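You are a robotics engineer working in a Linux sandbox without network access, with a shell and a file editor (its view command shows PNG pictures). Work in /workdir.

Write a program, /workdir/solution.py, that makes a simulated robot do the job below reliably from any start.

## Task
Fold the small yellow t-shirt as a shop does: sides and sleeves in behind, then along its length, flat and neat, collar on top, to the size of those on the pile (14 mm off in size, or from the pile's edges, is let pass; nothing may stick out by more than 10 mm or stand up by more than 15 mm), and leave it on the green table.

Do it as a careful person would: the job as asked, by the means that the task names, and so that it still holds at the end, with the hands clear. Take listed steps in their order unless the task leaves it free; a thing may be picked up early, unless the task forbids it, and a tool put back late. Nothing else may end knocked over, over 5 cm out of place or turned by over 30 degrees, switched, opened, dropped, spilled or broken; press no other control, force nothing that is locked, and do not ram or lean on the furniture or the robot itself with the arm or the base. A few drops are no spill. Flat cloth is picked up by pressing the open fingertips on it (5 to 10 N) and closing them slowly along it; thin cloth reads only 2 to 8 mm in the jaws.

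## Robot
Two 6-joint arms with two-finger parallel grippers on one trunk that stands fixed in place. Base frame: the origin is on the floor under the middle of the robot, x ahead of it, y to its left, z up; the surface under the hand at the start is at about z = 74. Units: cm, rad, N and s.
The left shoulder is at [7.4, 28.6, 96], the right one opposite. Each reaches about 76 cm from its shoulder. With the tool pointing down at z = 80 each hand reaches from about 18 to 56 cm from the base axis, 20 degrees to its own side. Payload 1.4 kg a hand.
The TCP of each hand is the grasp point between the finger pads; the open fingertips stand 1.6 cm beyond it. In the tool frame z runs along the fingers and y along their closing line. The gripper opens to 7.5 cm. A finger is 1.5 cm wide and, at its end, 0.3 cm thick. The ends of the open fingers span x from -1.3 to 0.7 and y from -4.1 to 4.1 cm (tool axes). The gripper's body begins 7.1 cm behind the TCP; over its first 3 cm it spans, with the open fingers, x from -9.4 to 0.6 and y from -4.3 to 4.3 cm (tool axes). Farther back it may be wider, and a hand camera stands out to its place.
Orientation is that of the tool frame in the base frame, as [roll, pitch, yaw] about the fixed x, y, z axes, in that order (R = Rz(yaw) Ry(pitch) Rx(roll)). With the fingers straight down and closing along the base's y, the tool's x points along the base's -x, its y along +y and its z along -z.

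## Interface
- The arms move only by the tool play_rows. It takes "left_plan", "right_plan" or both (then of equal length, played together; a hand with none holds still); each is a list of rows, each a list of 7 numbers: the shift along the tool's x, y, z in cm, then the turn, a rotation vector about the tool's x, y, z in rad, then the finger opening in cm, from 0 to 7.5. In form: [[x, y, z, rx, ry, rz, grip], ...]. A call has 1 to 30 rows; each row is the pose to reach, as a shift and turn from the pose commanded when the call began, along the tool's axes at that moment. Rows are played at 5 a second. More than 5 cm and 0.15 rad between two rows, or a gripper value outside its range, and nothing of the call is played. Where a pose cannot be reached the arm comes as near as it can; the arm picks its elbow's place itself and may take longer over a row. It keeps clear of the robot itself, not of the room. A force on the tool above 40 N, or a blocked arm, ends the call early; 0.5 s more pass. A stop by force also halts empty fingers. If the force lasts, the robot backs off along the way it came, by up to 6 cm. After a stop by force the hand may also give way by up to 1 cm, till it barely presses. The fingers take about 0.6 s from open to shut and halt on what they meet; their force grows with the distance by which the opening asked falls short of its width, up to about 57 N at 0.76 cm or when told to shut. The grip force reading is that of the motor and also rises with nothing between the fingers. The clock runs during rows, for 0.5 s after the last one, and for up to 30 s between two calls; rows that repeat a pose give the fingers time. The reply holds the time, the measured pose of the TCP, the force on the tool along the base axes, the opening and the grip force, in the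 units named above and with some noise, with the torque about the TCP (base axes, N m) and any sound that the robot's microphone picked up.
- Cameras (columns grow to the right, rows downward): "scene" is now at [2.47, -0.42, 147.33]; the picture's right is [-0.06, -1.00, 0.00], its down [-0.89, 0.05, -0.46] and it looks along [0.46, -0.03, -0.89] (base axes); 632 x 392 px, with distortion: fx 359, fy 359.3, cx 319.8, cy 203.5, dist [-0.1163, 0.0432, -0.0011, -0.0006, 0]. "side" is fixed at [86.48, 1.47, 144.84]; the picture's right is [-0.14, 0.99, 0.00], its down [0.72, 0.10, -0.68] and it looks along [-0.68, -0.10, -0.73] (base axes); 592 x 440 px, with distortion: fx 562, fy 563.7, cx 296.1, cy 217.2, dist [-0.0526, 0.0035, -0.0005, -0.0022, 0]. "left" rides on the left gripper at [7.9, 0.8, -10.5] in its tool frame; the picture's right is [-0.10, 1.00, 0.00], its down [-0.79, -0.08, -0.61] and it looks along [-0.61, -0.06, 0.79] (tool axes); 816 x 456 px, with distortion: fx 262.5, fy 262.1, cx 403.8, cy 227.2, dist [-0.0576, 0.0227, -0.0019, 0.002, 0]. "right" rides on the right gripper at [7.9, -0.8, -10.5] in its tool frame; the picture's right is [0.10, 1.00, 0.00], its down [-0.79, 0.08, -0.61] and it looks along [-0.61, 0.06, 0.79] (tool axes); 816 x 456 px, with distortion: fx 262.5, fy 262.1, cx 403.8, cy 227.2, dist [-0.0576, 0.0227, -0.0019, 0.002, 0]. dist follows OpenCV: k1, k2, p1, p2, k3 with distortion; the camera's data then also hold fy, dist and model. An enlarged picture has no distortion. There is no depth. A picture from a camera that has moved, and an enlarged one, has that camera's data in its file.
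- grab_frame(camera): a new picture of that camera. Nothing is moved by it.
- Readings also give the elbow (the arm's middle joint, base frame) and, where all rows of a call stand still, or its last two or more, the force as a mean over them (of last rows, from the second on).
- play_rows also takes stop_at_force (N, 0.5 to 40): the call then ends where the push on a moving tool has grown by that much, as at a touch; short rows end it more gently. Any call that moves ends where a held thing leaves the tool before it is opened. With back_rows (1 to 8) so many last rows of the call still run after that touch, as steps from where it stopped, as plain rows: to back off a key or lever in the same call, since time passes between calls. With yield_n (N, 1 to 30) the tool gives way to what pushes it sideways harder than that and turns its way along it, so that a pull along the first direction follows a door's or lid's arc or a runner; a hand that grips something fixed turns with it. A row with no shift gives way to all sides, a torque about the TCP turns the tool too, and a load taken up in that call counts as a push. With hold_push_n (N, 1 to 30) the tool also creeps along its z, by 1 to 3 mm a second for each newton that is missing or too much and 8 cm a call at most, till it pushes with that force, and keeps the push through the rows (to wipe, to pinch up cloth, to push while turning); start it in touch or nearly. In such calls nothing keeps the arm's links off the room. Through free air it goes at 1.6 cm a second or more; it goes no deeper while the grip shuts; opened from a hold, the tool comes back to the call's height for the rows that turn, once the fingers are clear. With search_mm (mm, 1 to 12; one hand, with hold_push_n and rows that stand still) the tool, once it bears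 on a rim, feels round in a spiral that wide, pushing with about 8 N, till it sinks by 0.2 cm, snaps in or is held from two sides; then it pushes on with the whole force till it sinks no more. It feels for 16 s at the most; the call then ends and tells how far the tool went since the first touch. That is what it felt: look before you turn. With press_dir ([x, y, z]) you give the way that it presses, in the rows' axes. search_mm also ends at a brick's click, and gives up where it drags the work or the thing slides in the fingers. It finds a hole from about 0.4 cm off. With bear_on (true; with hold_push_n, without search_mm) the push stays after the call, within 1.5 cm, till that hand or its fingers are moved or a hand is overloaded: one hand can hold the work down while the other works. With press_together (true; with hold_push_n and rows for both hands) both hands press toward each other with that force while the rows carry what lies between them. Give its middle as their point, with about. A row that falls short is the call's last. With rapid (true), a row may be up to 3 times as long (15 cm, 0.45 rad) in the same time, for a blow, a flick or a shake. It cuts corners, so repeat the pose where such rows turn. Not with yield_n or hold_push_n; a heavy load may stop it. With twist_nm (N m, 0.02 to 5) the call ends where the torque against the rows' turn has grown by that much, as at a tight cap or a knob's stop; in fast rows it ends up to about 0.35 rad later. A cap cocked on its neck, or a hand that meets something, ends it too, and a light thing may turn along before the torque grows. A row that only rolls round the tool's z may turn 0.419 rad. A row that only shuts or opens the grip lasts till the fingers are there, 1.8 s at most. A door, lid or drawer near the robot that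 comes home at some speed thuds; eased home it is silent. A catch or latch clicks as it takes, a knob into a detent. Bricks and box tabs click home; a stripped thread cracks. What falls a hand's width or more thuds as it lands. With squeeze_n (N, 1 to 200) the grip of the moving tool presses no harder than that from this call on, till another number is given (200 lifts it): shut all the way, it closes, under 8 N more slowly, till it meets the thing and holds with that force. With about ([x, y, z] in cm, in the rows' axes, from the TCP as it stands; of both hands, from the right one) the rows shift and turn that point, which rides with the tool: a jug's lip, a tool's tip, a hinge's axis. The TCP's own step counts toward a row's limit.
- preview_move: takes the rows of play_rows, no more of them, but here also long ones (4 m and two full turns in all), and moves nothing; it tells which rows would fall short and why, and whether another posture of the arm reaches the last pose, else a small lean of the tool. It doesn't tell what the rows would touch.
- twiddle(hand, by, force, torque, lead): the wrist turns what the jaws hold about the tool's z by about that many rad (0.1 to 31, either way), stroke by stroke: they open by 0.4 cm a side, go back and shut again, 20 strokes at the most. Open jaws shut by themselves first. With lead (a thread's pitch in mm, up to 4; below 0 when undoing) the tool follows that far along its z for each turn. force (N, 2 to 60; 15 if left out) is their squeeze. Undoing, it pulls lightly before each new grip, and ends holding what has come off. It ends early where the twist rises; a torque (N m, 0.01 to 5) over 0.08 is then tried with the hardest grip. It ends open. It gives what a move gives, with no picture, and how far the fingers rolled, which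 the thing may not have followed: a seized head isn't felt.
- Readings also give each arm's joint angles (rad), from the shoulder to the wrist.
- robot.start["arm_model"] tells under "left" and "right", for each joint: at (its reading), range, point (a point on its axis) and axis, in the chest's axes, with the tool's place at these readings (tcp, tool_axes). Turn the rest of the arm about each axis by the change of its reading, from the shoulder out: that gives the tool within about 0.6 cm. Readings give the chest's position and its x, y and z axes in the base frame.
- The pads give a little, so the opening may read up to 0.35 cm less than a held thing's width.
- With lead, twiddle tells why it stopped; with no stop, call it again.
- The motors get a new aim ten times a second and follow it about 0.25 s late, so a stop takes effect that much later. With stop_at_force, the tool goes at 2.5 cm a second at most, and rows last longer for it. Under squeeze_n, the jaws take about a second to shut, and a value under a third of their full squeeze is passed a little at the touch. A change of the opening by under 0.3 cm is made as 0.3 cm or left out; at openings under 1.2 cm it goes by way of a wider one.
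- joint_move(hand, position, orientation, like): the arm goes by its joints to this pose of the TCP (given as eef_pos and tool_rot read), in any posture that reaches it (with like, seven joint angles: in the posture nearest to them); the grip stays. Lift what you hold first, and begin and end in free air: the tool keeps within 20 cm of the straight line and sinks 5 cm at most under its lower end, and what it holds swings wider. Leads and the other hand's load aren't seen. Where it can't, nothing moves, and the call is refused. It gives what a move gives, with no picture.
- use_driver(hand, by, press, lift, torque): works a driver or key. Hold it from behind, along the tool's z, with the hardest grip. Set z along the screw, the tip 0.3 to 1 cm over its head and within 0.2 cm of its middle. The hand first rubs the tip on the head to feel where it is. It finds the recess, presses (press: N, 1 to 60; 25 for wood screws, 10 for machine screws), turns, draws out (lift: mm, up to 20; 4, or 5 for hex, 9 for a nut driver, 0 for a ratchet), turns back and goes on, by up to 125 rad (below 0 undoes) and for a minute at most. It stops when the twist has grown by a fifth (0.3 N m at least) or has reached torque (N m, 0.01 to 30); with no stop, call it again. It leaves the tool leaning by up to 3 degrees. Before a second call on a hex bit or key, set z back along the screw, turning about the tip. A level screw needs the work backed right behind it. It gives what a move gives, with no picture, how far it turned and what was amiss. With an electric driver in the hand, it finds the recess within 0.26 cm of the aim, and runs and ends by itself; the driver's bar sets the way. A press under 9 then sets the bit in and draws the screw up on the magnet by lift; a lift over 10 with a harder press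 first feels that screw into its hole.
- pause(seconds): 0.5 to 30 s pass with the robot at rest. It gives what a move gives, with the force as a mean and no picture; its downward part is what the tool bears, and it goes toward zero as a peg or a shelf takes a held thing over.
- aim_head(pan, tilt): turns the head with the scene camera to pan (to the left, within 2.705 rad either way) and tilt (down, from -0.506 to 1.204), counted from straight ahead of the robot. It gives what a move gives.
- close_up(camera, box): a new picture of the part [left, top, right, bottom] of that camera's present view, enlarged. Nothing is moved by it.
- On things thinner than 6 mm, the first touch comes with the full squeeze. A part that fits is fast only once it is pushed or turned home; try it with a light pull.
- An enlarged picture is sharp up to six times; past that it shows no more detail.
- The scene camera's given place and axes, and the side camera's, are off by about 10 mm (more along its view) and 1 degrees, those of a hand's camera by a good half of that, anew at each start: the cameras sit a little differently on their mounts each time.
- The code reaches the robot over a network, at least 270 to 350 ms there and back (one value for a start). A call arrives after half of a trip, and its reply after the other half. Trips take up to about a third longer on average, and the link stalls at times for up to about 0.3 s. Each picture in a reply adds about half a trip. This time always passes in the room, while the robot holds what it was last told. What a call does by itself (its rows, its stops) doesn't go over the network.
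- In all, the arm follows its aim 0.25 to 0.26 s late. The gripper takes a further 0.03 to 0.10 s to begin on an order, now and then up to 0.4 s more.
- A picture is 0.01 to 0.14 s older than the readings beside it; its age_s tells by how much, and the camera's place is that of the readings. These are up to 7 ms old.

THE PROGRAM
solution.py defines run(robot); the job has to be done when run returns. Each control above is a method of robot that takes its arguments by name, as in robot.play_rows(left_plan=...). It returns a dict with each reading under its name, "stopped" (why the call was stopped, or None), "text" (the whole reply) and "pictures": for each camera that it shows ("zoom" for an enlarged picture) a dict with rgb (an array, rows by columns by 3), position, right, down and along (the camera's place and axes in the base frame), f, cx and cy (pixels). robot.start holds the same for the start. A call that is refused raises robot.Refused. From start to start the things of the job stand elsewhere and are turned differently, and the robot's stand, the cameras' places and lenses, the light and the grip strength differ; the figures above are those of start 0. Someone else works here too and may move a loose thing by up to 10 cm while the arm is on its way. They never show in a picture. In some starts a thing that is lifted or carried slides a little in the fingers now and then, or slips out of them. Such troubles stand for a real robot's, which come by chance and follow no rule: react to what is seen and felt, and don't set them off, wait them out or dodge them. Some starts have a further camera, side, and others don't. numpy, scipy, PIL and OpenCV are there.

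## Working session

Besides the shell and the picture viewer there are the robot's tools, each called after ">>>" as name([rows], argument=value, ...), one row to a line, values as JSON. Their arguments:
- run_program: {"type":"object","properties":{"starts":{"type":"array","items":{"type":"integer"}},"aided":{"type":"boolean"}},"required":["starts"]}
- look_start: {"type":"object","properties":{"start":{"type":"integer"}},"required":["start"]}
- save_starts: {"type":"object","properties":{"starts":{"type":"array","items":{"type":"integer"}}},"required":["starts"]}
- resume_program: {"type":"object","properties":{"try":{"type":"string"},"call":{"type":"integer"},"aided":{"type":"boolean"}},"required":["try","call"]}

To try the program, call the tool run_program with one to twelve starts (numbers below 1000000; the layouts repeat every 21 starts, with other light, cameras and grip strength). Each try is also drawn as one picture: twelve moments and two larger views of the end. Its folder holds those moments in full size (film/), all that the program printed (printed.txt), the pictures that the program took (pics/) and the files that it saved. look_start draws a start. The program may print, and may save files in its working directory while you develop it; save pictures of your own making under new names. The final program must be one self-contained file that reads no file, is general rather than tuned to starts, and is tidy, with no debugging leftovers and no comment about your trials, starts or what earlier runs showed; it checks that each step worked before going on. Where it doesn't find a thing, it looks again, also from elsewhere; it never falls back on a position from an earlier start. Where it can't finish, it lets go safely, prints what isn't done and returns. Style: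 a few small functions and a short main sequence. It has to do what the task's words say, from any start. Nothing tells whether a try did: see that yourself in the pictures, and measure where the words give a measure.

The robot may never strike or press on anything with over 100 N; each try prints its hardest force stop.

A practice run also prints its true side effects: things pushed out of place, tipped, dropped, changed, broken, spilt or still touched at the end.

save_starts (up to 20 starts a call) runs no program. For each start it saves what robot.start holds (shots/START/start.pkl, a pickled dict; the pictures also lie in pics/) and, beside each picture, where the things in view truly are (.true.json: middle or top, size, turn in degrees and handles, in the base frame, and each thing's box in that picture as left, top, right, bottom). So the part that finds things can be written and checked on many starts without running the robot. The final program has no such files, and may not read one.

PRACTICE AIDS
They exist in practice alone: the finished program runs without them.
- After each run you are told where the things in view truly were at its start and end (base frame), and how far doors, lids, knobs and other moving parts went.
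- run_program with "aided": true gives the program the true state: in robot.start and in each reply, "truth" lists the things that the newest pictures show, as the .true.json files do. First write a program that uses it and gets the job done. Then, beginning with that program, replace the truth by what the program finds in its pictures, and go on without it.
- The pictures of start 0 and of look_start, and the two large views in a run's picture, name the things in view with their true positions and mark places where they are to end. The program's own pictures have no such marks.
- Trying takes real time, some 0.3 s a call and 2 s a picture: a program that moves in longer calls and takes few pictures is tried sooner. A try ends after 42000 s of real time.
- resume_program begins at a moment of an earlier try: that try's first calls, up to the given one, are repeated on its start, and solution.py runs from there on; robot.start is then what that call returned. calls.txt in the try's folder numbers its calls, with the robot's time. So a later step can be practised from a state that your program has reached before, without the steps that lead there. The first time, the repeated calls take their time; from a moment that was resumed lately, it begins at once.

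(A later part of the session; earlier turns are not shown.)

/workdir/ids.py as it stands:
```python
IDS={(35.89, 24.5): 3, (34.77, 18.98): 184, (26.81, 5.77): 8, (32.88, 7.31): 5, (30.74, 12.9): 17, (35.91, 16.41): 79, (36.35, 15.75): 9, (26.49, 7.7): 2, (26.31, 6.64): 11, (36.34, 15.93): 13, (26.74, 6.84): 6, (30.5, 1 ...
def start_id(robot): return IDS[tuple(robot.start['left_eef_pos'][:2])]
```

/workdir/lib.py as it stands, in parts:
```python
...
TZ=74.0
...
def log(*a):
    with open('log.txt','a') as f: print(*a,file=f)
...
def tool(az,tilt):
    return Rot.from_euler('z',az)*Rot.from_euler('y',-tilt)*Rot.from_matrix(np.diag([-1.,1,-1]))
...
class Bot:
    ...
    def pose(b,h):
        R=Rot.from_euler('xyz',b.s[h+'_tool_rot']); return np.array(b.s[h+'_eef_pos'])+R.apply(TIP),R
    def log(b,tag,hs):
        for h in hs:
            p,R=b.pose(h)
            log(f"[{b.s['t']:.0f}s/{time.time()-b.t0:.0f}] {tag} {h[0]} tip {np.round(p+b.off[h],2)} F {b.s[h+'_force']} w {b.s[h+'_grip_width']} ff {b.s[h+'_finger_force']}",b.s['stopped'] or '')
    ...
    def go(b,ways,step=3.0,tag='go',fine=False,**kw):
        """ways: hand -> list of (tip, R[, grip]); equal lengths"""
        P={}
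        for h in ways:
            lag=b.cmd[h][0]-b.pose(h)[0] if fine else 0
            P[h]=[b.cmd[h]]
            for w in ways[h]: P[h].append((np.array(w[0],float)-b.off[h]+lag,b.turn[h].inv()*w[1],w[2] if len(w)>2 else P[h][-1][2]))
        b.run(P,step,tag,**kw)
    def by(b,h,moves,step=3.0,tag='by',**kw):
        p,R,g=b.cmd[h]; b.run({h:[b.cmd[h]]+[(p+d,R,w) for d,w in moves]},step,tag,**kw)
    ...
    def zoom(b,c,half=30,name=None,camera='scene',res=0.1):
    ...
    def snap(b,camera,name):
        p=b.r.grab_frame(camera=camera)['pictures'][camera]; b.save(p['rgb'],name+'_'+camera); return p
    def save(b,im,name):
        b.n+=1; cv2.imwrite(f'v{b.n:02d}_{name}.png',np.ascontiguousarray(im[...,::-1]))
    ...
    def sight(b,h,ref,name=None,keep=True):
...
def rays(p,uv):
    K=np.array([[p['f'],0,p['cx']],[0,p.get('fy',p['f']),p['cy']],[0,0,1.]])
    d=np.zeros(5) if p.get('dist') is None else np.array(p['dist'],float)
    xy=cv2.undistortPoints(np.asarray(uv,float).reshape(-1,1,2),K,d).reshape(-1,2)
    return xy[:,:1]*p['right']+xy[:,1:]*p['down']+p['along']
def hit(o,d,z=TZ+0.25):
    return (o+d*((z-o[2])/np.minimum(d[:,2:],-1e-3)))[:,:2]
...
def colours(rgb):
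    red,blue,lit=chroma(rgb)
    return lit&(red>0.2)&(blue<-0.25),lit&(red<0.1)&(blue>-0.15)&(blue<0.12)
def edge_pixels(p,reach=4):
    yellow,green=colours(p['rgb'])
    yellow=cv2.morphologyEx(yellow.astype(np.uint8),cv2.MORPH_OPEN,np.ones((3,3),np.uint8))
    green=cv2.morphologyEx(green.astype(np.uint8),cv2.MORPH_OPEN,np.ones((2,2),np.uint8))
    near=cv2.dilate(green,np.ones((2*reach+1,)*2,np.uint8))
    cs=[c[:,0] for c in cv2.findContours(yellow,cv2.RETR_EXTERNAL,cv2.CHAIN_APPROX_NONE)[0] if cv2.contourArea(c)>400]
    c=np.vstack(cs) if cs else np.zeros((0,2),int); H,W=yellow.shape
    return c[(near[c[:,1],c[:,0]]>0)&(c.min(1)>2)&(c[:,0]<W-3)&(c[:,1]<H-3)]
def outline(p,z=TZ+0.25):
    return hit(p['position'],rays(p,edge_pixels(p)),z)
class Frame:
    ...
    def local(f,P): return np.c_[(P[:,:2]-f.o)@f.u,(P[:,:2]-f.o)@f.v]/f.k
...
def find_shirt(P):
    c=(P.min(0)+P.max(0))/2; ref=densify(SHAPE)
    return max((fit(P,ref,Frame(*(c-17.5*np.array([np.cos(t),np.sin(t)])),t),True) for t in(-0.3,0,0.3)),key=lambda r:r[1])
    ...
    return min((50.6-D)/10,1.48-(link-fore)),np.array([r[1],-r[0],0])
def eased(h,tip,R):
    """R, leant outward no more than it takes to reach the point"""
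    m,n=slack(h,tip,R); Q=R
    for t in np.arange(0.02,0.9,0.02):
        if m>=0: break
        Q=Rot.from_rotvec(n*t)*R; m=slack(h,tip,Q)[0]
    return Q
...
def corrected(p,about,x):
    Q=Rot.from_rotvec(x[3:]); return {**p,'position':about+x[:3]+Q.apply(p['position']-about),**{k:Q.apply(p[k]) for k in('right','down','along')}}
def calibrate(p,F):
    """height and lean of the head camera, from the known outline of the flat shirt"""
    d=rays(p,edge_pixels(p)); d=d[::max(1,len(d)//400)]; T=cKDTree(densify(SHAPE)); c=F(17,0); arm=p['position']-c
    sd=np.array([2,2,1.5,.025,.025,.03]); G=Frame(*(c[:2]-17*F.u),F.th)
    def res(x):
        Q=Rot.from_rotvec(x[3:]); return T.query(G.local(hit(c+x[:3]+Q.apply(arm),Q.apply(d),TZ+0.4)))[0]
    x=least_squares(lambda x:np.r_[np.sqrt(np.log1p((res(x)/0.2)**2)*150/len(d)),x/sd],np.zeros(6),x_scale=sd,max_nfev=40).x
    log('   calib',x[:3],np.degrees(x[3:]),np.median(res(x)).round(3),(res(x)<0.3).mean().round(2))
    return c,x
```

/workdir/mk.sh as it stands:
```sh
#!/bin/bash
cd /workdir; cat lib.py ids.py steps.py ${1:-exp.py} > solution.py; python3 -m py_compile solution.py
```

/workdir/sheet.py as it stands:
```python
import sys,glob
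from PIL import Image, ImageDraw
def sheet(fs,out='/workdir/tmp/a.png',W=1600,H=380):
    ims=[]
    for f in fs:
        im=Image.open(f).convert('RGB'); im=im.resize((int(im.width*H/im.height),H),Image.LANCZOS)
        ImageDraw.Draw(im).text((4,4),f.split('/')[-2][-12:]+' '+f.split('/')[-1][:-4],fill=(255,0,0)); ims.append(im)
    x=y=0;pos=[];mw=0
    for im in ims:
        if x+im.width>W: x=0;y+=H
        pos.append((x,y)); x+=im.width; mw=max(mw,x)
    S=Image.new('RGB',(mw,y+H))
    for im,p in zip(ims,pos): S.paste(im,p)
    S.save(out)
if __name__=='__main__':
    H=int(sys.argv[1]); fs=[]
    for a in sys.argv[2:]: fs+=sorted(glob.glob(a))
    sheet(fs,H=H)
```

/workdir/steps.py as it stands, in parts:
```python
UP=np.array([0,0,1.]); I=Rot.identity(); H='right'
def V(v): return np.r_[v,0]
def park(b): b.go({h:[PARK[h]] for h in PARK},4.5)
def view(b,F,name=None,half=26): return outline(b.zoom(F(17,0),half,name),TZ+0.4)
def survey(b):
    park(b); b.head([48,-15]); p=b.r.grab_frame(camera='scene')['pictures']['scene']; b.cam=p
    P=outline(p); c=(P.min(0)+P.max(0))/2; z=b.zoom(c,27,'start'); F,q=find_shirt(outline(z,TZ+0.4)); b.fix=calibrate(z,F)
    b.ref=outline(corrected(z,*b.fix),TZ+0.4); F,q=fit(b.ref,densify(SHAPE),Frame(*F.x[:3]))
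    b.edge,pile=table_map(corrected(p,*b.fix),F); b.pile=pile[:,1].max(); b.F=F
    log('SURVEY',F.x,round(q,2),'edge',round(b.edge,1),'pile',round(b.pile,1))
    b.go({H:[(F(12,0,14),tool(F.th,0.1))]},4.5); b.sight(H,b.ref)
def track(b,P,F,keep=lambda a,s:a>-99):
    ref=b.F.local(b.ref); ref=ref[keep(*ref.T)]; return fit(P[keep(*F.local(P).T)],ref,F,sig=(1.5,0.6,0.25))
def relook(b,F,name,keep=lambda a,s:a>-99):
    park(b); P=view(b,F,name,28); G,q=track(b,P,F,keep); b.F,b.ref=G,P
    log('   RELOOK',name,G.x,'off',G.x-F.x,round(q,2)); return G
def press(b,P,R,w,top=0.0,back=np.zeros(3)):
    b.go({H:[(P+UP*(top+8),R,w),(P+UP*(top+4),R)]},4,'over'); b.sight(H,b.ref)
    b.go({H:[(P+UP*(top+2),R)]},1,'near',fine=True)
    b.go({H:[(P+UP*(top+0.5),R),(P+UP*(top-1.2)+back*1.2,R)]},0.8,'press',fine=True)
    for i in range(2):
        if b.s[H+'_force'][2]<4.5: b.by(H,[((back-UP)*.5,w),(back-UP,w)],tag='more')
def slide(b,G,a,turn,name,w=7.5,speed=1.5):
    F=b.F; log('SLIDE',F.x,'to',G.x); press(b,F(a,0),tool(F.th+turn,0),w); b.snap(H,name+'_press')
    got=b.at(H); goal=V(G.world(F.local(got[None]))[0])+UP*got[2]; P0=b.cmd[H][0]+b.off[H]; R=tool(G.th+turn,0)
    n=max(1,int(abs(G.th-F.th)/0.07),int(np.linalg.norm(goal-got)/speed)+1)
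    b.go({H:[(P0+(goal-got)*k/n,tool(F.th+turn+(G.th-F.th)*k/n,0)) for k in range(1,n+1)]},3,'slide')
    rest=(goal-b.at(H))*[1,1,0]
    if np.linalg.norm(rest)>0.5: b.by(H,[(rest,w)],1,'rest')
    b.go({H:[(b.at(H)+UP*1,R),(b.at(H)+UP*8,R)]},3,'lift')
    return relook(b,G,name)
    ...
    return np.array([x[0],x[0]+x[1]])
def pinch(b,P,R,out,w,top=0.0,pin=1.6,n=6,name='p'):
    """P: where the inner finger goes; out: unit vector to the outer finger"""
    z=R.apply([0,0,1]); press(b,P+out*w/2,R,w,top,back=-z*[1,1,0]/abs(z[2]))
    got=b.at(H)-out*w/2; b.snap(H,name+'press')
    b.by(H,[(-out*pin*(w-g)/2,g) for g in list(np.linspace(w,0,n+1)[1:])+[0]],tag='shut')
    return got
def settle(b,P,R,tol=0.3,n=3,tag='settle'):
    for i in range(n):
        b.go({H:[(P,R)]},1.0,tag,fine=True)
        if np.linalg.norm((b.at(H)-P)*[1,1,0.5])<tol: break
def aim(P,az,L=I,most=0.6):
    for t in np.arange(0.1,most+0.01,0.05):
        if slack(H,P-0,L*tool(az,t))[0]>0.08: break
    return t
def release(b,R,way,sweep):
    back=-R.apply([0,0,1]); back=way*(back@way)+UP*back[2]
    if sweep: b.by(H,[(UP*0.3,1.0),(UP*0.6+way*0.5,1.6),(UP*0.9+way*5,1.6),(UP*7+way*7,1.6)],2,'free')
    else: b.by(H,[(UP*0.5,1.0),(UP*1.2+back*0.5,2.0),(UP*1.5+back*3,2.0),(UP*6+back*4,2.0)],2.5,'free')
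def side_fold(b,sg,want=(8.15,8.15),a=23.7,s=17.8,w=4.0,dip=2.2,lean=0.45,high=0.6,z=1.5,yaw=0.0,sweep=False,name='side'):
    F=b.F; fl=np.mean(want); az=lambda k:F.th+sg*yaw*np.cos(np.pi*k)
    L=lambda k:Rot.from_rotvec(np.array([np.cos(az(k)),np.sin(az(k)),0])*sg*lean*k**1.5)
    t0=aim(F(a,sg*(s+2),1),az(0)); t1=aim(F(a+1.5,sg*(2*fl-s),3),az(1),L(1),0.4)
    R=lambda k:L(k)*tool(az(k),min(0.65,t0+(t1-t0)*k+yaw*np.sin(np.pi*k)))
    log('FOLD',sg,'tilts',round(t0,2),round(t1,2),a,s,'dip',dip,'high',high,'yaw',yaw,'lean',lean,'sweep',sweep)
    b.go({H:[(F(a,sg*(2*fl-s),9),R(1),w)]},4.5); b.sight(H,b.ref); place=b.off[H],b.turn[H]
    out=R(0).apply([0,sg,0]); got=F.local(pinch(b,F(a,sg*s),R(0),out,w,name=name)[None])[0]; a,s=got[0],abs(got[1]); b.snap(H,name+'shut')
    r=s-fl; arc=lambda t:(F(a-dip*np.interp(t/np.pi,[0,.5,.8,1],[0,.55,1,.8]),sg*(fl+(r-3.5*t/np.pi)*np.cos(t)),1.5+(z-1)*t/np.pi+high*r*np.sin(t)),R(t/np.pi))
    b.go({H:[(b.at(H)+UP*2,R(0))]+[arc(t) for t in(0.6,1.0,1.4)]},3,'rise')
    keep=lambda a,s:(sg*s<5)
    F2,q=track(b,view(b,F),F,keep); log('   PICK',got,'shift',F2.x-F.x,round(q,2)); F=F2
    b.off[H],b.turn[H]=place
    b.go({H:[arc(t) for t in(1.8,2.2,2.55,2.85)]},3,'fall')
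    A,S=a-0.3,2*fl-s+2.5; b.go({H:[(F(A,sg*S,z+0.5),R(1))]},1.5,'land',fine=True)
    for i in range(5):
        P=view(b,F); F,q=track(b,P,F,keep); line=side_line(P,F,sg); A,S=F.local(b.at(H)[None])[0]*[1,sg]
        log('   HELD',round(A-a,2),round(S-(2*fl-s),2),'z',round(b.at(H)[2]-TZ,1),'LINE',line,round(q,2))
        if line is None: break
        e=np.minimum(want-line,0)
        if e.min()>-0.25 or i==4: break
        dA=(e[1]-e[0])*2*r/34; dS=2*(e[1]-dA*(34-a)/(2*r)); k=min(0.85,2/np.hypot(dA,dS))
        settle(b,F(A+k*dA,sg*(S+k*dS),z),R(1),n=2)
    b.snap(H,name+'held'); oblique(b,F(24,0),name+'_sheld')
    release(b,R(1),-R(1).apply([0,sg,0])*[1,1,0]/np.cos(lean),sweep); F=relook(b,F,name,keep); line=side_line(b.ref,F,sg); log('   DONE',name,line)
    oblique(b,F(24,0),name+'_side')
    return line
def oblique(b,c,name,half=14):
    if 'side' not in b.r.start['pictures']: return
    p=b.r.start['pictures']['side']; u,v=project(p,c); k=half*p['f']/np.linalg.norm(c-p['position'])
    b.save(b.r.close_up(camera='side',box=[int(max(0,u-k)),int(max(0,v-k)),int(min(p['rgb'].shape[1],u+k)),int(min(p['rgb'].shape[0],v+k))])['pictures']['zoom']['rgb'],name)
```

View /workdir/tmp/a.png

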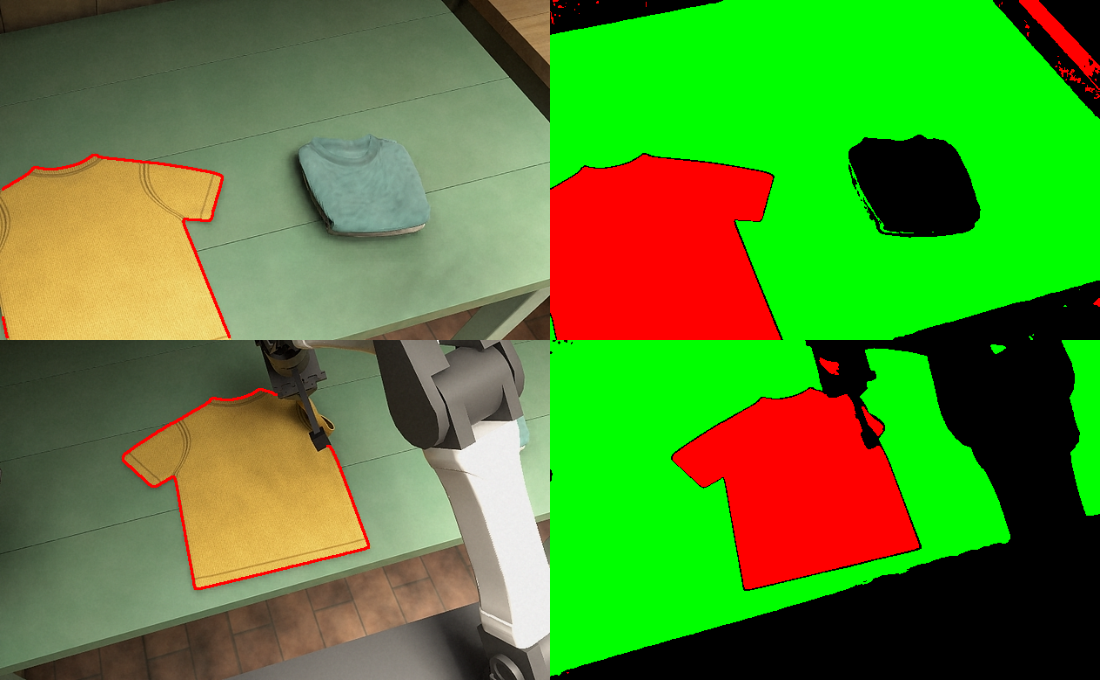

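```bash
cd /workdir && python3 - <<'E'
s=open('lib.py').read()
a=s.index("def edge_pixels"); b=s.index("def outline")
s=s[:a]+'''def edge_pixels(p,reach=4,one=False):
    yellow,green=colours(p['rgb'])
    yellow=cv2.morphologyEx(yellow.astype(np.uint8),cv2.MORPH_OPEN,np.ones((3,3),np.uint8))
    green=cv2.morphologyEx(green.astype(np.uint8),cv2.MORPH_OPEN,np.ones((2,2),np.uint8))
    near=cv2.dilate(green,np.ones((2*reach+1,)*2,np.uint8)); H,W=yellow.shape
    cs=[c[:,0] for c in cv2.findContours(yellow,cv2.RETR_EXTERNAL,cv2.CHAIN_APPROX_NONE)[0] if cv2.contourArea(c)>400]
    cs=[c[(near[c[:,1],c[:,0]]>0)&(c.min(1)>2)&(c[:,0]<W-3)&(c[:,1]<H-3)] for c in cs]
    if one and cs: return max(cs,key=len)
    return np.vstack(cs) if cs else np.zeros((0,2),int)
'''+s[b:]
s=s.replace("def outline(p,z=TZ+0.25):\n    return hit(p['position'],rays(p,edge_pixels(p)),z)","def outline(p,z=TZ+0.25,one=False):\n    return hit(p['position'],rays(p,edge_pixels(p,one=one)),z)")
s=s.replace("d=rays(p,edge_pixels(p)); d=d[::max(1,len(d)//400)]; T=cKDTree(densify","d=rays(p,edge_pixels(p,one=True)); d=d[::max(1,len(d)//400)]; T=cKDTree(densify")
s=s.replace("def eased(h,tip,R):","def eased(h,tip,R,spare=0.0):").replace("if m>=0: break","if m>=spare: break")
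open('lib.py','w').write(s)
s=open('steps.py').read()
s=s.replace("def view(b,F,name=None,half=26): return outline(b.zoom(F(17,0),half,name),TZ+0.4)",
"def view(b,F,name=None,half=26):\n    P=outline(b.zoom(F(17,0),half,name),TZ+0.4); return P[np.linalg.norm(P-F(17,0)[:2],axis=1)<36]")
s=s.replace("P=outline(p); c=","P=outline(p,one=True); c=").replace("find_shirt(outline(z,TZ+0.4))","find_shirt(outline(z,TZ+0.4,True))").replace("outline(corrected(z,*b.fix),TZ+0.4)","outline(corrected(z,*b.fix),TZ+0.4,True)")
a=s.index("def slide"); b=s.index("def pinch")
s=s[:a]+'''def between(F,G,k,about):
    """the frame part way from F to G, turning about the shirt's point `about`"""
    th=F.th+(G.th-F.th)*k; c=F(*about)[:2]*(1-k)+G(*about)[:2]*k
    return Frame(*(c-Frame(0,0,th)(*about)[:2]),th)
def slide(b,G,at,turn,name,w=7.5,speed=1.5,about=None,top=0):
    F=b.F; log('SLIDE',F.x,'to',G.x); pose=lambda F:eased(H,F(*at),tool(F.th+turn,0),0.1)
    R=pose(F); z=R.apply([0,0,1]); press(b,F(*at),R,w,top,back=-z*[1,1,0]/abs(z[2])); b.snap(H,name+'_press')
    got=F.local(b.at(H)[None])[0]; lag=b.cmd[H][0]-b.pose(H)[0]; z=b.at(H)[2]-TZ; lag[:2]=0
    n=int(max(abs(G.th-F.th)*20,np.linalg.norm(G(*at)-F(*at)))/speed)+1; way=[between(F,G,k/n,about or at) for k in range(1,n+1)]
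    b.go({H:[(f(*got,z)+lag,pose(f)) for f in way]},3,'slide')
    rest=(G(*got)-b.at(H))*[1,1,0]
    if np.linalg.norm(rest)>0.5: b.by(H,[(rest,w)],1,'rest')
    b.go({H:[(b.at(H)+UP*1,pose(G)),(b.at(H)+UP*8,pose(G))]},3,'lift')
    return relook(b,G,name)
def side_line(P,F,sg):
    """where the fold lies at the hem and at the shoulder; nan where it is hidden"""
    a,s=F.local(P).T; s=s*sg; k=(s>4)&(s<13.8)
    at=lambda t,d=1.5:np.median(s[k&(np.abs(a-t)<d)]) if (k&(np.abs(a-t)<d)).sum()>4 else np.nan
    log('      prof',np.array([at(t) for t in range(3,32,4)]).round(1))
    return np.array([at(2.5),at(28.5,2.5)])
'''+s[b:]
a=s.index("def side_fold"); b=s.index("def oblique")
s=s[:a]+'''def side_fold(b,sg,want=(8.15,8.15),a=26.0,s=19.4,w=4.0,dip=2.0,lean=0.45,high=0.55,z=1.5,yaw=0.0,sweep=False,end=(-0.3,1.7),up=1.0,name='side'):
    F=b.F; fl=np.mean(want); L=lambda k:Rot.from_rotvec(V(F.u)*sg*lean*k)
    t0=aim(F(a,sg*(s+2),1),F.th+yaw); t1=aim(F(a+1.5,sg*(2*fl-s),3),F.th,L(1),0.5)
    R=lambda k,l=0.3:L(k*l)*tool(F.th+yaw*(1-k),min(0.6,t0+(t1-t0)*k+0.3*np.sin(np.pi*k)))
    log('FOLD',sg,'tilts',round(t0,2),round(t1,2),a,s,'dip',dip,'high',high,'yaw',yaw,'lean',lean,'sweep',sweep,'end',end,'up',up)
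    b.go({H:[(F(a,sg*(2*fl-s),9),R(1,.6),w)]},4.5); b.sight(H,b.ref); place=b.off[H],b.turn[H]
    out=R(0).apply([0,sg,0]); got=F.local(pinch(b,F(a,sg*s),R(0),out,w,name=name)[None])[0]; a,s=got[0],abs(got[1])
    r=s-fl; arc=lambda t:(F(a-dip*np.interp(t/np.pi,[0,.5,.8,1],[0,.55,1,.8]),sg*(fl+(r-3.5*t/np.pi)*np.cos(t)),1.5+(z+up-1.5)*t/np.pi+high*r*np.sin(t)),R(t/np.pi))
    b.go({H:[(b.at(H)+UP*2,R(0))]+[arc(t) for t in(0.6,1.0,1.4)]},3,'rise')
    keep=lambda a,s:(sg*s<5)
    F2,q=track(b,view(b,F),F,keep); log('   PICK',got,'shift',F2.x-F.x,round(q,2)); F=F2
    b.off[H],b.turn[H]=place
    b.go({H:[arc(t) for t in(1.8,2.2,2.55,2.85)]},3,'fall')
    b.go({H:[(F(a+0.2,sg*(2*fl-s+2.6),z+up),R(1))]},1.5,'land',fine=True)
    for i in range(5):
        P=view(b,F); F,q=track(b,P,F,keep); line=side_line(P,F,sg); A,S=F.local(b.at(H)[None])[0]*[1,sg]
        log('   HELD',round(A-a,2),round(S-(2*fl-s),2),'z',round(b.at(H)[2]-TZ,1),'LINE',line,round(q,2))
        e=line[0]-(want[0]-0.35)
        if not e>0.25 or i==4: break
        d=min(1.2,e/1.9); settle(b,F(A+d,sg*(S-0.35*d),z+up),R(1),n=2)
    settle(b,F(a+end[0],sg*(2*fl-s+end[1]),z),R(1,1),n=2); A,S=F.local(b.at(H)[None])[0]*[1,sg]; log('   END',round(A-a,2),round(S-(2*fl-s),2))
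    release(b,R(1,1),-sg*V(F.v),sweep); F=relook(b,F,name,keep); line=side_line(b.ref,F,sg); log('   DONE',name,line)
    oblique(b,F(24,0),name+'_side')
    return line
def last_fold(b,a=32.85,to=3.4,w=4.0,high=0.6,lean=0.45,z=2.6,sweep=False,name='E'):
    F=b.F; P=F.local(b.ref); mid=lambda lo,hi:np.mean(np.percentile(P[(P[:,0]>lo)&(P[:,0]<hi),1],[10,90])); s0,s1=mid(20,31),mid(2,14)
    az=F.th-np.pi/2; L=lambda k:Rot.from_rotvec(-V(F.v)*lean*k)
    t0=aim(F(a+2,s0,1),az); R=lambda k:L(k)*tool(az,t0); log('LAST',F.x,'tilt',t0,'mid',round(s0,2),round(s1,2),'high',high,'lean',lean)
    b.go({H:[(F(to,s1,11),R(1),w)]},4.5); b.sight(H,b.ref); place=b.off[H],b.turn[H]
    got=F.local(pinch(b,F(a,s0),R(0),V(F.u),w,name=name)[None])[0]; b.snap(H,name+'shut'); to+=a-got[0]; s1+=got[1]-s0; a,s0=got
    r=(a-to)/2; arc=lambda t:(F(to+r+r*np.cos(t),s0+(s1-s0)*t/np.pi,1.5+(z-1.5)*t/np.pi+high*r*np.sin(t)),R((t/np.pi)**2))
    b.go({H:[(b.at(H)+UP*2,R(0))]+[arc(t) for t in(0.4,0.7,1.0,1.3)]},3,'rise'); oblique(b,F(20,0),name+'_mid',20)
    keep=lambda a,s:a<13
    F2,q=track(b,view(b,F,name+'_mid'),F,keep); log('   PICK',got,'shift',F2.x-F.x,round(q,2)); F=F2
    b.off[H],b.turn[H]=place
    b.go({H:[arc(t) for t in(1.6,1.9,2.2,2.5,2.8)]},3,'fall'); settle(b,*arc(np.pi),n=2); view(b,F,name+'_held'); b.snap(H,name+'held')
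    release(b,R(1),-V(F.u),sweep); park(b); P=view(b,F,name); oblique(b,F(9,0),name+'_side')
    Q=F.local(P); log('   FINAL rect',np.round(cv2.minAreaRect(P.astype(np.float32))[1],1),Q.min(0),Q.max(0))
'''+s[b:]
open('steps.py','w').write(s)
E
cat > exp.py <<'E'
def run(robot):
    i=[1,3,5,7,11,13,15,17,0,10,14,19].index(start_id(robot))
    b=Bot(robot); survey(b); kw=dict(up=[1.0,3.0][i%2],dip=[2.0,1.0][i//2%2])
    slide(b,Frame(b.edge+1.0,max(-21,b.pile+27),0),(11,0),np.pi/2,'A')
    line=side_fold(b,-1,name='R',**kw)
    slide(b,Frame(b.edge+1.0,max(-28,b.pile+12),0),(17,1.5),0,'B',w=4)
    side_fold(b,1,z=2.2,yaw=0.15,name='L',**kw)
    slide(b,Frame(b.edge+12,max(-36,b.pile+3),np.pi/2),(30,0),0,'T',w=0,about=(10,0),top=0.8)
    last_fold(b,high=[0.6,0.95][i//4%2 if i<8 else i%2])
E
./mk.sh
```

```text
(no output)
```

>>> run_program(starts=[1,3,5,7,11,13,15,17], aided=true)

```text
start 1: the program ran to its end; ended at 161 s after 106 calls; force stops 0; side effects: none; picture: runs/013_start1/film.png
truly, at the start (base frame, cm): green table top [59.0, -30.0, 74.0], turned -90.0 degrees; small yellow t-shirt middle [46.5, -22.3, 74.2], its own corners (two of the hem, then the upper outer ends) [[30.6, -38.5, 74.2], [26.4, -11.9, 74.5], [51.8, -0.3, 74.3], [58.4, -41.6, 74.3]], the middle of its top edge [62.3, -19.8, 74.2], 100% lying open
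truly, at the end (base frame, cm): green table top [59.0, -30.0, 74.0], turned -90.0 degrees; small yellow t-shirt middle [35.8, -15.1, 74.6], its own corners (two of the hem, then the upper outer ends) [[39.6, -33.8, 74.7], [29.7, -31.8, 74.9], [38.3, -6.5, 76.1], [33.7, -6.7, 75.0]], the middle of its top edge [37.8, 0.3, 74.2], 59% lying open; folded teal t-shirt middle [48.2, -60.0, 77.0], turned -94.0 degrees; folded white t-shirt middle [49.0, -61.3, 75.0], turned -96.0 degrees

start 3: the program ran to its end; ended at 167 s after 99 calls; force stops 0; side effects: none; picture: runs/013_start3/film.png
truly, at the start (base frame, cm): green table top [64.0, -20.0, 74.0], turned -90.0 degrees; small yellow t-shirt middle [52.7, -7.8, 74.2], its own corners (two of the hem, then the upper outer ends) [[33.0, -19.0, 74.2], [36.2, 7.7, 74.5], [63.9, 11.9, 74.3], [58.9, -29.7, 74.3]], the middle of its top edge [68.6, -9.8, 74.2], 100% lying open
truly, at the end (base frame, cm): green table top [64.0, -20.0, 74.0], turned -90.0 degrees; small yellow t-shirt middle [38.8, -14.1, 74.5], its own corners (two of the hem, then the upper outer ends) [[38.1, -33.5, 74.8], [28.4, -24.1, 67.1], [29.5, 2.9, 74.1], [38.9, -7.8, 76.7]], the middle of its top edge [42.8, -1.4, 74.2], 66% lying open; folded teal t-shirt middle [50.2, -47.1, 77.0], turned -120.0 degrees; folded white t-shirt middle [50.5, -48.2, 75.0], turned -123.0 degrees

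start 5: the program ran to its end; ended at 168 s after 110 calls; force stops 0; side effects: none; picture: runs/013_start5/film.png
truly, at the start (base frame, cm): green table top [69.0, -30.0, 74.0], turned -90.0 degrees; small yellow t-shirt middle [57.2, -22.2, 74.2], its own corners (two of the hem, then the upper outer ends) [[40.0, -37.0, 74.2], [38.0, -10.1, 74.5], [64.3, -0.7, 74.3], [67.5, -42.4, 74.3]], the middle of its top edge [73.2, -21.0, 74.2], 100% lying open
truly, at the end (base frame, cm): green table top [69.0, -30.0, 74.0], turned -90.0 degrees; small yellow t-shirt middle [42.9, -24.6, 75.5], its own corners (two of the hem, then the upper outer ends) [[45.8, -37.2, 75.2], [34.6, -33.0, 74.6], [45.7, -23.2, 74.5], [40.6, -23.7, 75.0]], the middle of its top edge [41.3, -32.4, 75.1], 34% lying open; folded teal t-shirt middle [49.2, -58.6, 77.0], turned -105.0 degrees; folded white t-shirt middle [49.7, -60.4, 75.0], turned -107.0 degrees

start 7: the program ran to its end; ended at 169 s after 105 calls; force stops 0; side effects: none; picture: runs/013_start7/film.png
truly, at the start (base frame, cm): green table top [64.0, -20.0, 74.0], turned -90.0 degrees; small yellow t-shirt middle [51.5, -11.9, 74.2], its own corners (two of the hem, then the upper outer ends) [[33.7, -25.9, 74.2], [32.8, 1.0, 74.5], [59.6, 9.3, 74.3], [60.9, -32.5, 74.3]], the middle of its top edge [67.5, -11.4, 74.2], 100% lying open
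truly, at the end (base frame, cm): green table top [64.0, -20.0, 74.0], turned -90.0 degrees; small yellow t-shirt middle [40.2, -14.5, 74.7], its own corners (two of the hem, then the upper outer ends) [[44.8, -32.8, 74.7], [32.7, -31.7, 74.8], [42.7, -6.8, 76.9], [37.7, -5.5, 75.0]], the middle of its top edge [41.9, 0.8, 74.2], 58% lying open; folded teal t-shirt middle [46.0, -50.9, 77.0], turned -116.0 degrees; folded white t-shirt middle [46.3, -52.2, 75.0], turned -118.0 degrees

start 11: the program ran to its end; ended at 167 s after 105 calls; force stops 0; side effects: none; picture: runs/013_start11/film.png
truly, at the start (base frame, cm): green table top [69.0, -30.0, 74.0], turned -90.0 degrees; small yellow t-shirt middle [55.9, -21.4, 74.2], its own corners (two of the hem, then the upper outer ends) [[40.6, -38.1, 74.2], [35.5, -11.7, 74.5], [60.6, 0.8, 74.3], [68.5, -40.3, 74.3]], the middle of its top edge [71.7, -18.4, 74.2], 100% lying open; folded teal t-shirt middle [47.9, -51.8, 77.0], turned -85.0 degrees; folded white t-shirt middle [49.1, -52.3, 75.0], turned -87.0 degrees
truly, at the end (base frame, cm): green table top [69.0, -30.0, 74.0], turned -90.0 degrees; small yellow t-shirt middle [43.6, -22.8, 75.7], its own corners (two of the hem, then the upper outer ends) [[47.0, -34.3, 74.7], [35.5, -31.5, 74.7], [39.2, -24.0, 75.0], [45.4, -25.2, 74.5]], the middle of its top edge [41.9, -30.5, 74.8], 34% lying open; folded teal t-shirt middle [47.9, -51.8, 77.0], turned -85.0 degrees; folded white t-shirt middle [49.1, -52.3, 75.0], turned -87.0 degrees

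start 13: the program ran to its end; ended at 175 s after 106 calls; force stops 0; side effects: none; picture: runs/013_start13/film.png
truly, at the start (base frame, cm): green table top [64.0, -20.0, 74.0], turned -90.0 degrees; small yellow t-shirt middle [54.9, -9.4, 74.2], its own corners (two of the hem, then the upper outer ends) [[35.6, -21.4, 74.2], [37.8, 5.4, 74.5], [65.2, 10.7, 74.3], [62.0, -31.0, 74.3]], the middle of its top edge [70.9, -10.7, 74.2], 100% lying open
truly, at the end (base frame, cm): green table top [64.0, -20.0, 74.0], turned -90.0 degrees; small yellow t-shirt middle [41.8, -23.9, 75.3], its own corners (two of the hem, then the upper outer ends) [[42.5, -34.9, 74.8], [27.2, -29.3, 69.8], [41.8, -16.8, 76.8], [48.8, -20.2, 74.3]], the middle of its top edge [48.4, -31.0, 74.7], 41% lying open; folded teal t-shirt middle [55.6, -51.1, 77.0], turned -79.0 degrees; folded white t-shirt middle [56.7, -51.1, 75.0], turned -81.0 degrees

start 15: the program ran to its end; ended at 168 s after 108 calls; force stops 0; side effects: none; picture: runs/013_start15/film.png
truly, at the start (base frame, cm): green table top [59.0, -20.0, 74.0], turned -90.0 degrees; small yellow t-shirt middle [45.2, -10.2, 74.2], its own corners (two of the hem, then the upper outer ends) [[28.9, -25.9, 74.2], [25.4, 0.8, 74.5], [51.1, 11.7, 74.3], [56.6, -29.7, 74.3]], the middle of its top edge [61.1, -8.1, 74.2], 100% lying open; folded teal t-shirt middle [38.4, -41.5, 77.0], turned -92.0 degrees; folded white t-shirt middle [39.2, -42.6, 75.0], turned -94.0 degrees
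truly, at the end (base frame, cm): green table top [59.0, -20.0, 74.0], turned -90.0 degrees; small yellow t-shirt middle [33.9, -10.0, 74.2], its own corners (two of the hem, then the upper outer ends) [[35.6, -29.8, 74.7], [22.9, -22.7, 67.5], [22.7, 4.8, 71.1], [36.1, -3.4, 76.5]], the middle of its top edge [39.7, 4.2, 74.2], 71% lying open; folded teal t-shirt middle [38.4, -41.5, 77.0], turned -92.0 degrees; folded white t-shirt middle [39.2, -42.6, 75.0], turned -94.0 degrees

start 17: the program ran to its end; ended at 163 s after 101 calls; force stops 0; side effects: none; picture: runs/013_start17/film.png
truly, at the start (base frame, cm): green table top [64.0, -20.0, 74.0], turned -90.0 degrees; small yellow t-shirt middle [56.2, -8.6, 74.2], its own corners (two of the hem, then the upper outer ends) [[37.4, -21.3, 74.2], [38.6, 5.6, 74.5], [65.8, 11.9, 74.3], [64.0, -29.9, 74.3]], the middle of its top edge [72.2, -9.3, 74.2], 100% lying open; folded teal t-shirt middle [42.1, -50.4, 77.0], turned -87.0 degrees
truly, at the end (base frame, cm): green table top [64.0, -20.0, 74.0], turned -90.0 degrees; small yellow t-shirt middle [38.5, -27.4, 75.5], its own corners (two of the hem, then the upper outer ends) [[41.7, -38.3, 74.7], [30.4, -35.6, 74.7], [39.6, -27.9, 74.4], [35.5, -28.4, 75.4]], the middle of its top edge [37.9, -35.7, 74.6], 32% lying open; folded teal t-shirt middle [42.1, -50.4, 77.0], turned -87.0 degrees; folded white t-shirt middle [43.1, -51.1, 75.0], turned -90.0 degrees
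```

```bash
cd /workdir; cat > rep.py <<'E'
import sys,glob,re
from sheet import sheet
run=sys.argv[1]; names=sys.argv[2].split(','); pat=sys.argv[3] if len(sys.argv)>3 else None
ds=sorted(glob.glob(f'runs/{run}_start*'),key=lambda d:int(d.split('start')[1]))
for d in ds:
    if pat:
        L=open(d+'/log.txt').read().split('\n'); out=[]
        for l in L:
            m=re.search(r"truth (\S+) .*'top_z': ([0-9.]+)",l)
            if m:
                if m[1] in names: out.append(f'{m[1]}:z{float(m[2])-74:.1f}')
            elif re.search(pat,l): out.append(re.sub(r'\s+',' ',l.strip())[:90])
        print(d.split('start')[1],'|'.join(out))
from PIL import Image, ImageDraw
n=len(ds); w=min(330,1600//n); S=Image.new('RGB',(w*n,w*len(names)))
for i,d in enumerate(ds):
    for j,nm in enumerate(names):
        f=sorted(glob.glob(f'{d}/v[0-9][0-9]_{nm}.png'))
        if f:
            im=Image.open(f[-1]).convert('RGB'); W,H=im.size; c=min(W,H)*0.42; im=im.crop((int(W/2-c),int(H/2-c),int(W/2+c),int(H/2+c))).resize((w,w),Image.LANCZOS)
            ImageDraw.Draw(im).text((3,3),d.split('start')[1]+' '+nm,fill=(255,0,0)); S.paste(im,(i*w,j*w))
S.save('tmp/a.png')
E
python3 rep.py 013 A,R,B,L,T,E_held,E 'HELD|END|DONE|!|shut'| sed 's/\[[0-9]*s\/[0-9]*\] shut r tip \[[^]]*\] F \[[^]]*\]//g; s/ff [0-9.]*//g; s/LINE //g'
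```

```text
1 A:z0.9| w 0.18 |HELD 0.2 2.66 z 2.6 [10.27 8.58] 1.0|HELD 1.32 2.33 z 2.5 [8.94 8.53] 1.0|HELD 1.88 2.18 z 2.5 [8.01 8.49] 1.0|END -0.13 1.46|R:z2.3|DONE R [8.44 8.44]|B:z2.3| w 0.16 |HELD 0.2 2.68 z 3.3 [11.56 9.12] 1.0|HELD 1.47 2.25 z 3.2 [10.42 9.01] 1.0|HELD 2.65 1.86 z 3.3 [8.6 8.73] 0.99|HELD 3.1 1.67 z 3.2 [8.35 8.69] 1.0|HELD 3.36 1.54 z 3.2 [7.53 8.69] 1.0|END -0.51 1.7|L:z3.1|DONE L [7.95 8.49]|T:z2.9| w 0.0 |E_held:z2.7|E:z2.7
3 A:z0.8| w 0.18 |HELD 0.11 2.61 z 4.6 [8.32 8.22] 1.0|HELD 0.32 2.43 z 4.4 [7.64 8.14] 1.0|END -0.11 1.51|R:z2.4|DONE R [7.74 8.2 ]|B:z2.4| w 0.0 |HELD 0.27 2.58 z 5.2 [nan nan] 0.99|END -0.54 1.72|L:z2.4|DONE L [nan nan]|T:z3.3| w 0.0 |E_held:z3.3|E:z3.3
5 A:z0.8| w 0.13 |HELD 0.32 2.78 z 2.5 [10.32 8.96] 1.0|HELD 1.56 2.4 z 2.6 [8.73 8.64] 1.0|HELD 2.06 2.21 z 2.5 [7.98 8.52] 1.0|END -0.29 1.61|R:z2.2|DONE R [8.63 8.63]|B:z2.2| w 0.18 |HELD 0.01 2.55 z 3.3 [10.64 8.04] 0.99|HELD 1.09 2.21 z 3.0 [9.51 7.96] 0.99|HELD 1.79 1.94 z 2.9 [8.16 7.95] 0.99|HELD 1.77 1.91 z 2.6 [8.22 7.97] 0.99|HELD 2.36 1.98 z 4.2 [7.13 8.09] 0.99|END -0.71 1.73|L:z2.7|DONE L [7.52 7.98]|T:z2.5| w 0.07 |E_held:z5.8|E:z5.4
7 A:z0.8| w 0.15 |HELD 0.27 2.62 z 4.6 [9.72 8.48] 1.0|HELD 1.39 2.25 z 4.5 [8.25 8.35] 1.0|HELD 1.62 2.18 z 4.5 [7.72 8.33] 1.0|END -0.33 1.42|R:z2.3|DONE R [7.89 8.29]|B:z2.3| w 0.1 |HELD 0.33 2.61 z 5.3 [10.44 8.06] 1.0|HELD 1.44 2.24 z 5.2 [8.88 7.99] 0.99|HELD 2.03 2.08 z 5.2 [7.87 7.98] 0.99|END -0.62 1.63|L:z3.2|DONE L [8.29 8.14]|T:z3.2| w 0.0 |E_held:z3.2|E:z3.2
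11 A:z0.9| w 0.17 |HELD 0.28 2.73 z 2.6 [10.54 9.07] 1.0|HELD 1.29 2.36 z 2.5 [9.58 8.82] 1.0|HELD 2.03 2.07 z 2.4 [8.57 8.61] 0.99|HELD 2.34 1.91 z 2.1 [7.91 8.52] 0.99|END -0.19 1.61|R:z2.3|DONE R [8.52 8.59]|B:z2.2| w 0.13 |HELD 0.1 2.58 z 2.9 [10.57 8.89] 0.99|HELD 1.21 2.12 z 3.2 [9.24 8.66] 0.99|HELD 2.09 1.92 z 3.2 [7.82 8.52] 0.99|END -0.57 1.58|L:z2.3|DONE L [8.39 8.69]|T:z2.4| w 0.13 |E_held:z6.1|E:z6.1
13 A:z0.8| w 0.15 |HELD 0.47 2.62 z 4.8 [9.69 8.66] 0.96|HELD 1.49 2.27 z 4.4 [8.65 8.55] 0.96|HELD 1.99 2.13 z 4.4 [7.76 8.47] 0.96|END -0.29 1.49|R:z2.3|DONE R [8.24 8.49]|B:z2.3| w 0.0 |! ['stopped in row 4 (right hand): the held thing left the tool; the commanded pose is now|HELD 0.02 2.46 z 5.2 [13.75 nan] 1.0|HELD 1.26 1.99 z 5.2 [13.76 nan] 0.97|HELD 2.47 1.64 z 5.3 [13.76 nan] 0.94|HELD 3.68 1.13 z 5.2 [13.76 nan] 0.95|HELD 4.76 0.8 z 5.2 [13.75 nan] 0.93|END -0.63 1.63|L:z2.3|DONE L [13.67 nan]|T:z2.6| w 0.12 |E_held:z5.0|E:z4.9
15 A:z0.9| w 0.24 |HELD 0.13 2.84 z 2.6 [10.3 8.66] 0.99|HELD 1.35 2.16 z 2.7 [8.6 8.38] 0.99|HELD 1.7 2.02 z 2.4 [8. 8.32] 0.99|END -0.71 1.89|R:z2.6|DONE R [8.65 8.28]|B:z2.6| w 0.14 |HELD 0.33 2.78 z 3.2 [13.55 nan] 1.0|HELD 1.56 2.21 z 3.3 [13.57 nan] 1.0|HELD 2.74 1.86 z 3.2 [13.56 nan] 1.0|HELD 4.05 1.52 z 3.2 [13.55 nan] 0.99|HELD 5.26 1.12 z 3.2 [13.52 nan] 0.96|END 0.02 1.56|L:z2.5|DONE L [13.69 nan]|T:z2.8| w 0.0 |E_held:z2.8|E:z2.8
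17 A:z0.8| w 0.21 |HELD 0.51 2.56 z 4.7 [8.99 8.32] 0.98|HELD 1.0 2.24 z 4.4 [8.57 8.27] 0.98|HELD 1.47 2.14 z 4.6 [7.62 8.19] 0.98|END -0.33 1.57|R:z2.3|DONE R [7.54 8.17]|B:z2.2| w 0.18 |HELD 0.19 2.55 z 5.2 [10.81 7.87] 0.99|HELD 1.25 2.03 z 5.2 [9.37 7.83] 0.99|HELD 2.18 1.74 z 5.3 [7.79 7.68] 0.98|END -0.3 1.62|L:z2.6|DONE L [7.83 7.75]|T:z2.5| w 0.15 |E_held:z5.0|E:z5.0
```

View /workdir/tmp/a.png

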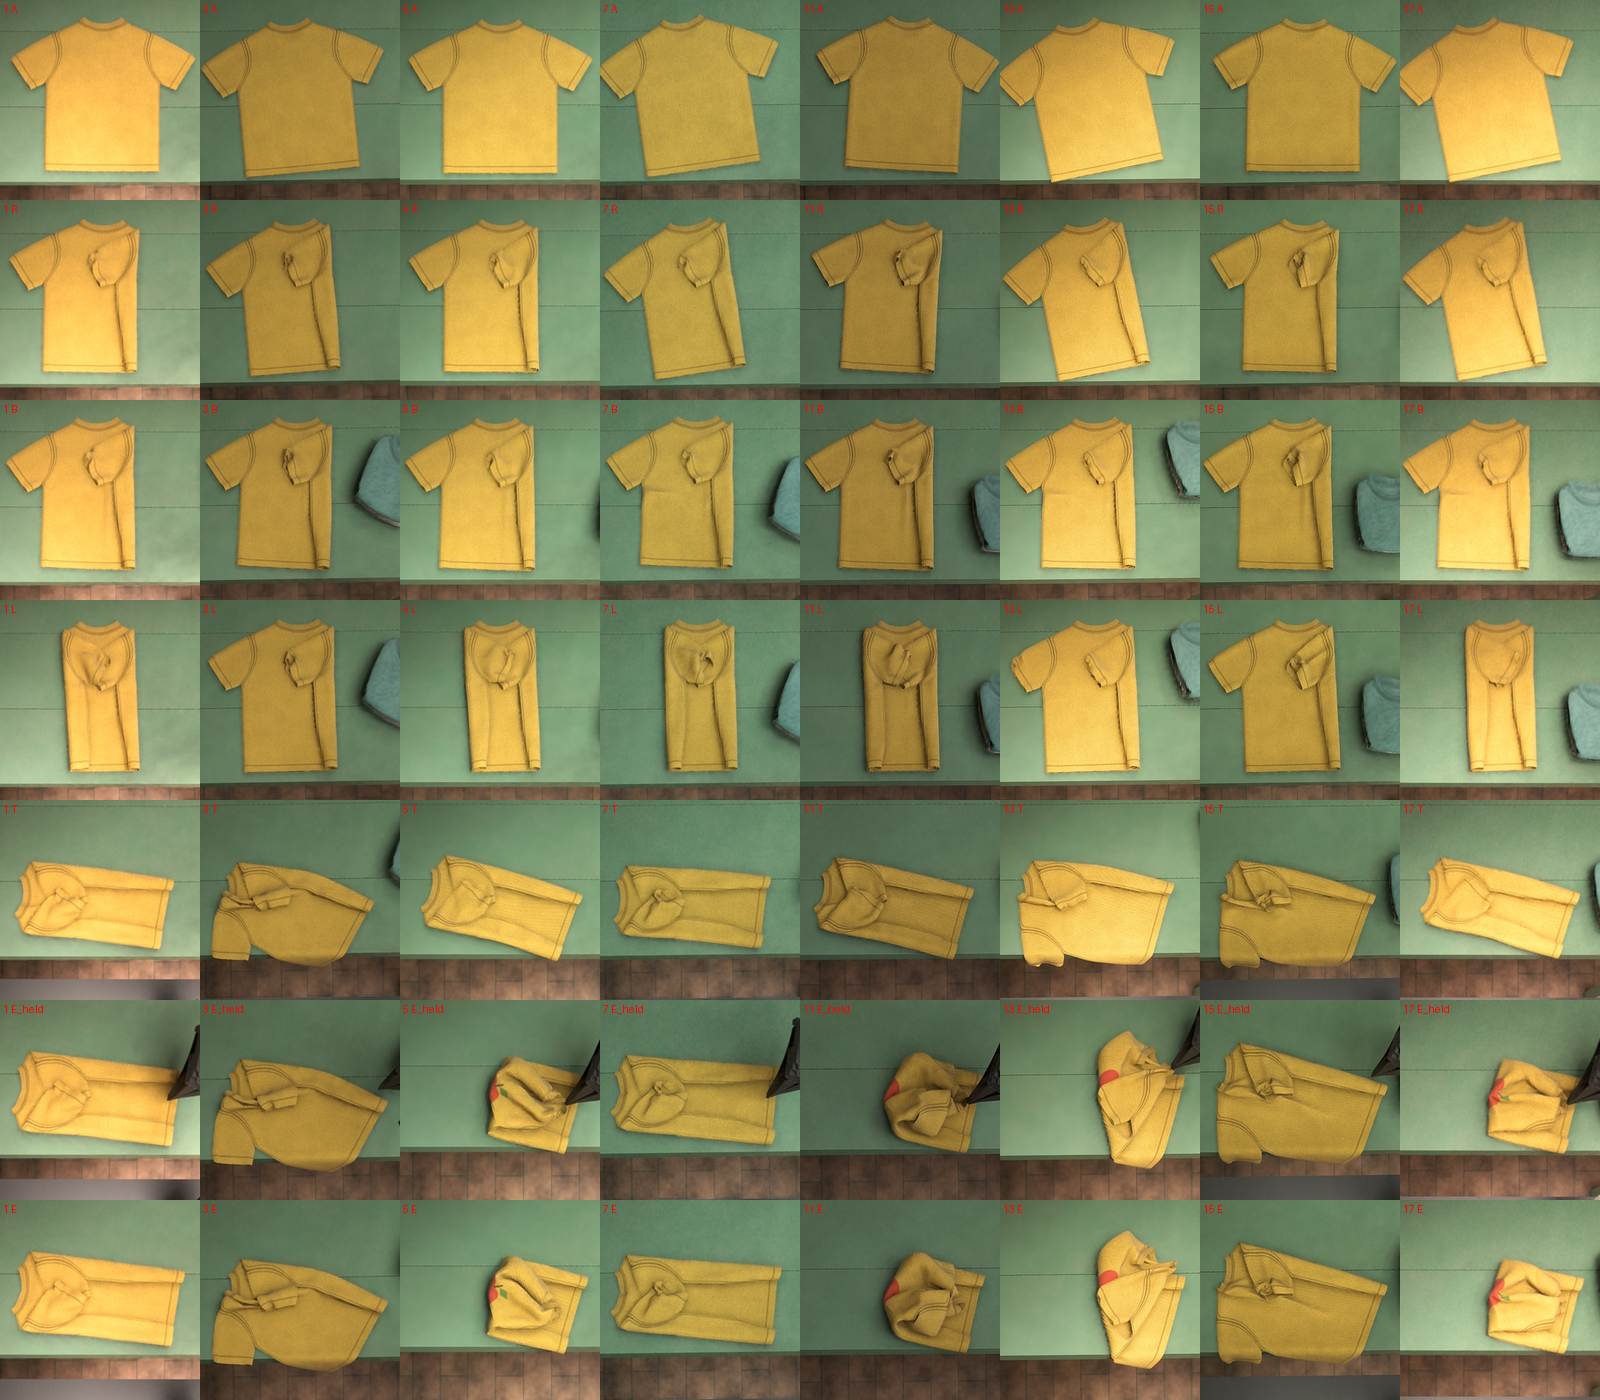

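```bash
cd /workdir
python3 sheet.py 330 runs/013_start{5,17}/v*_E{press_right,shut_right,_mid,held_right,_side}.png
```

```text
(no output)
```

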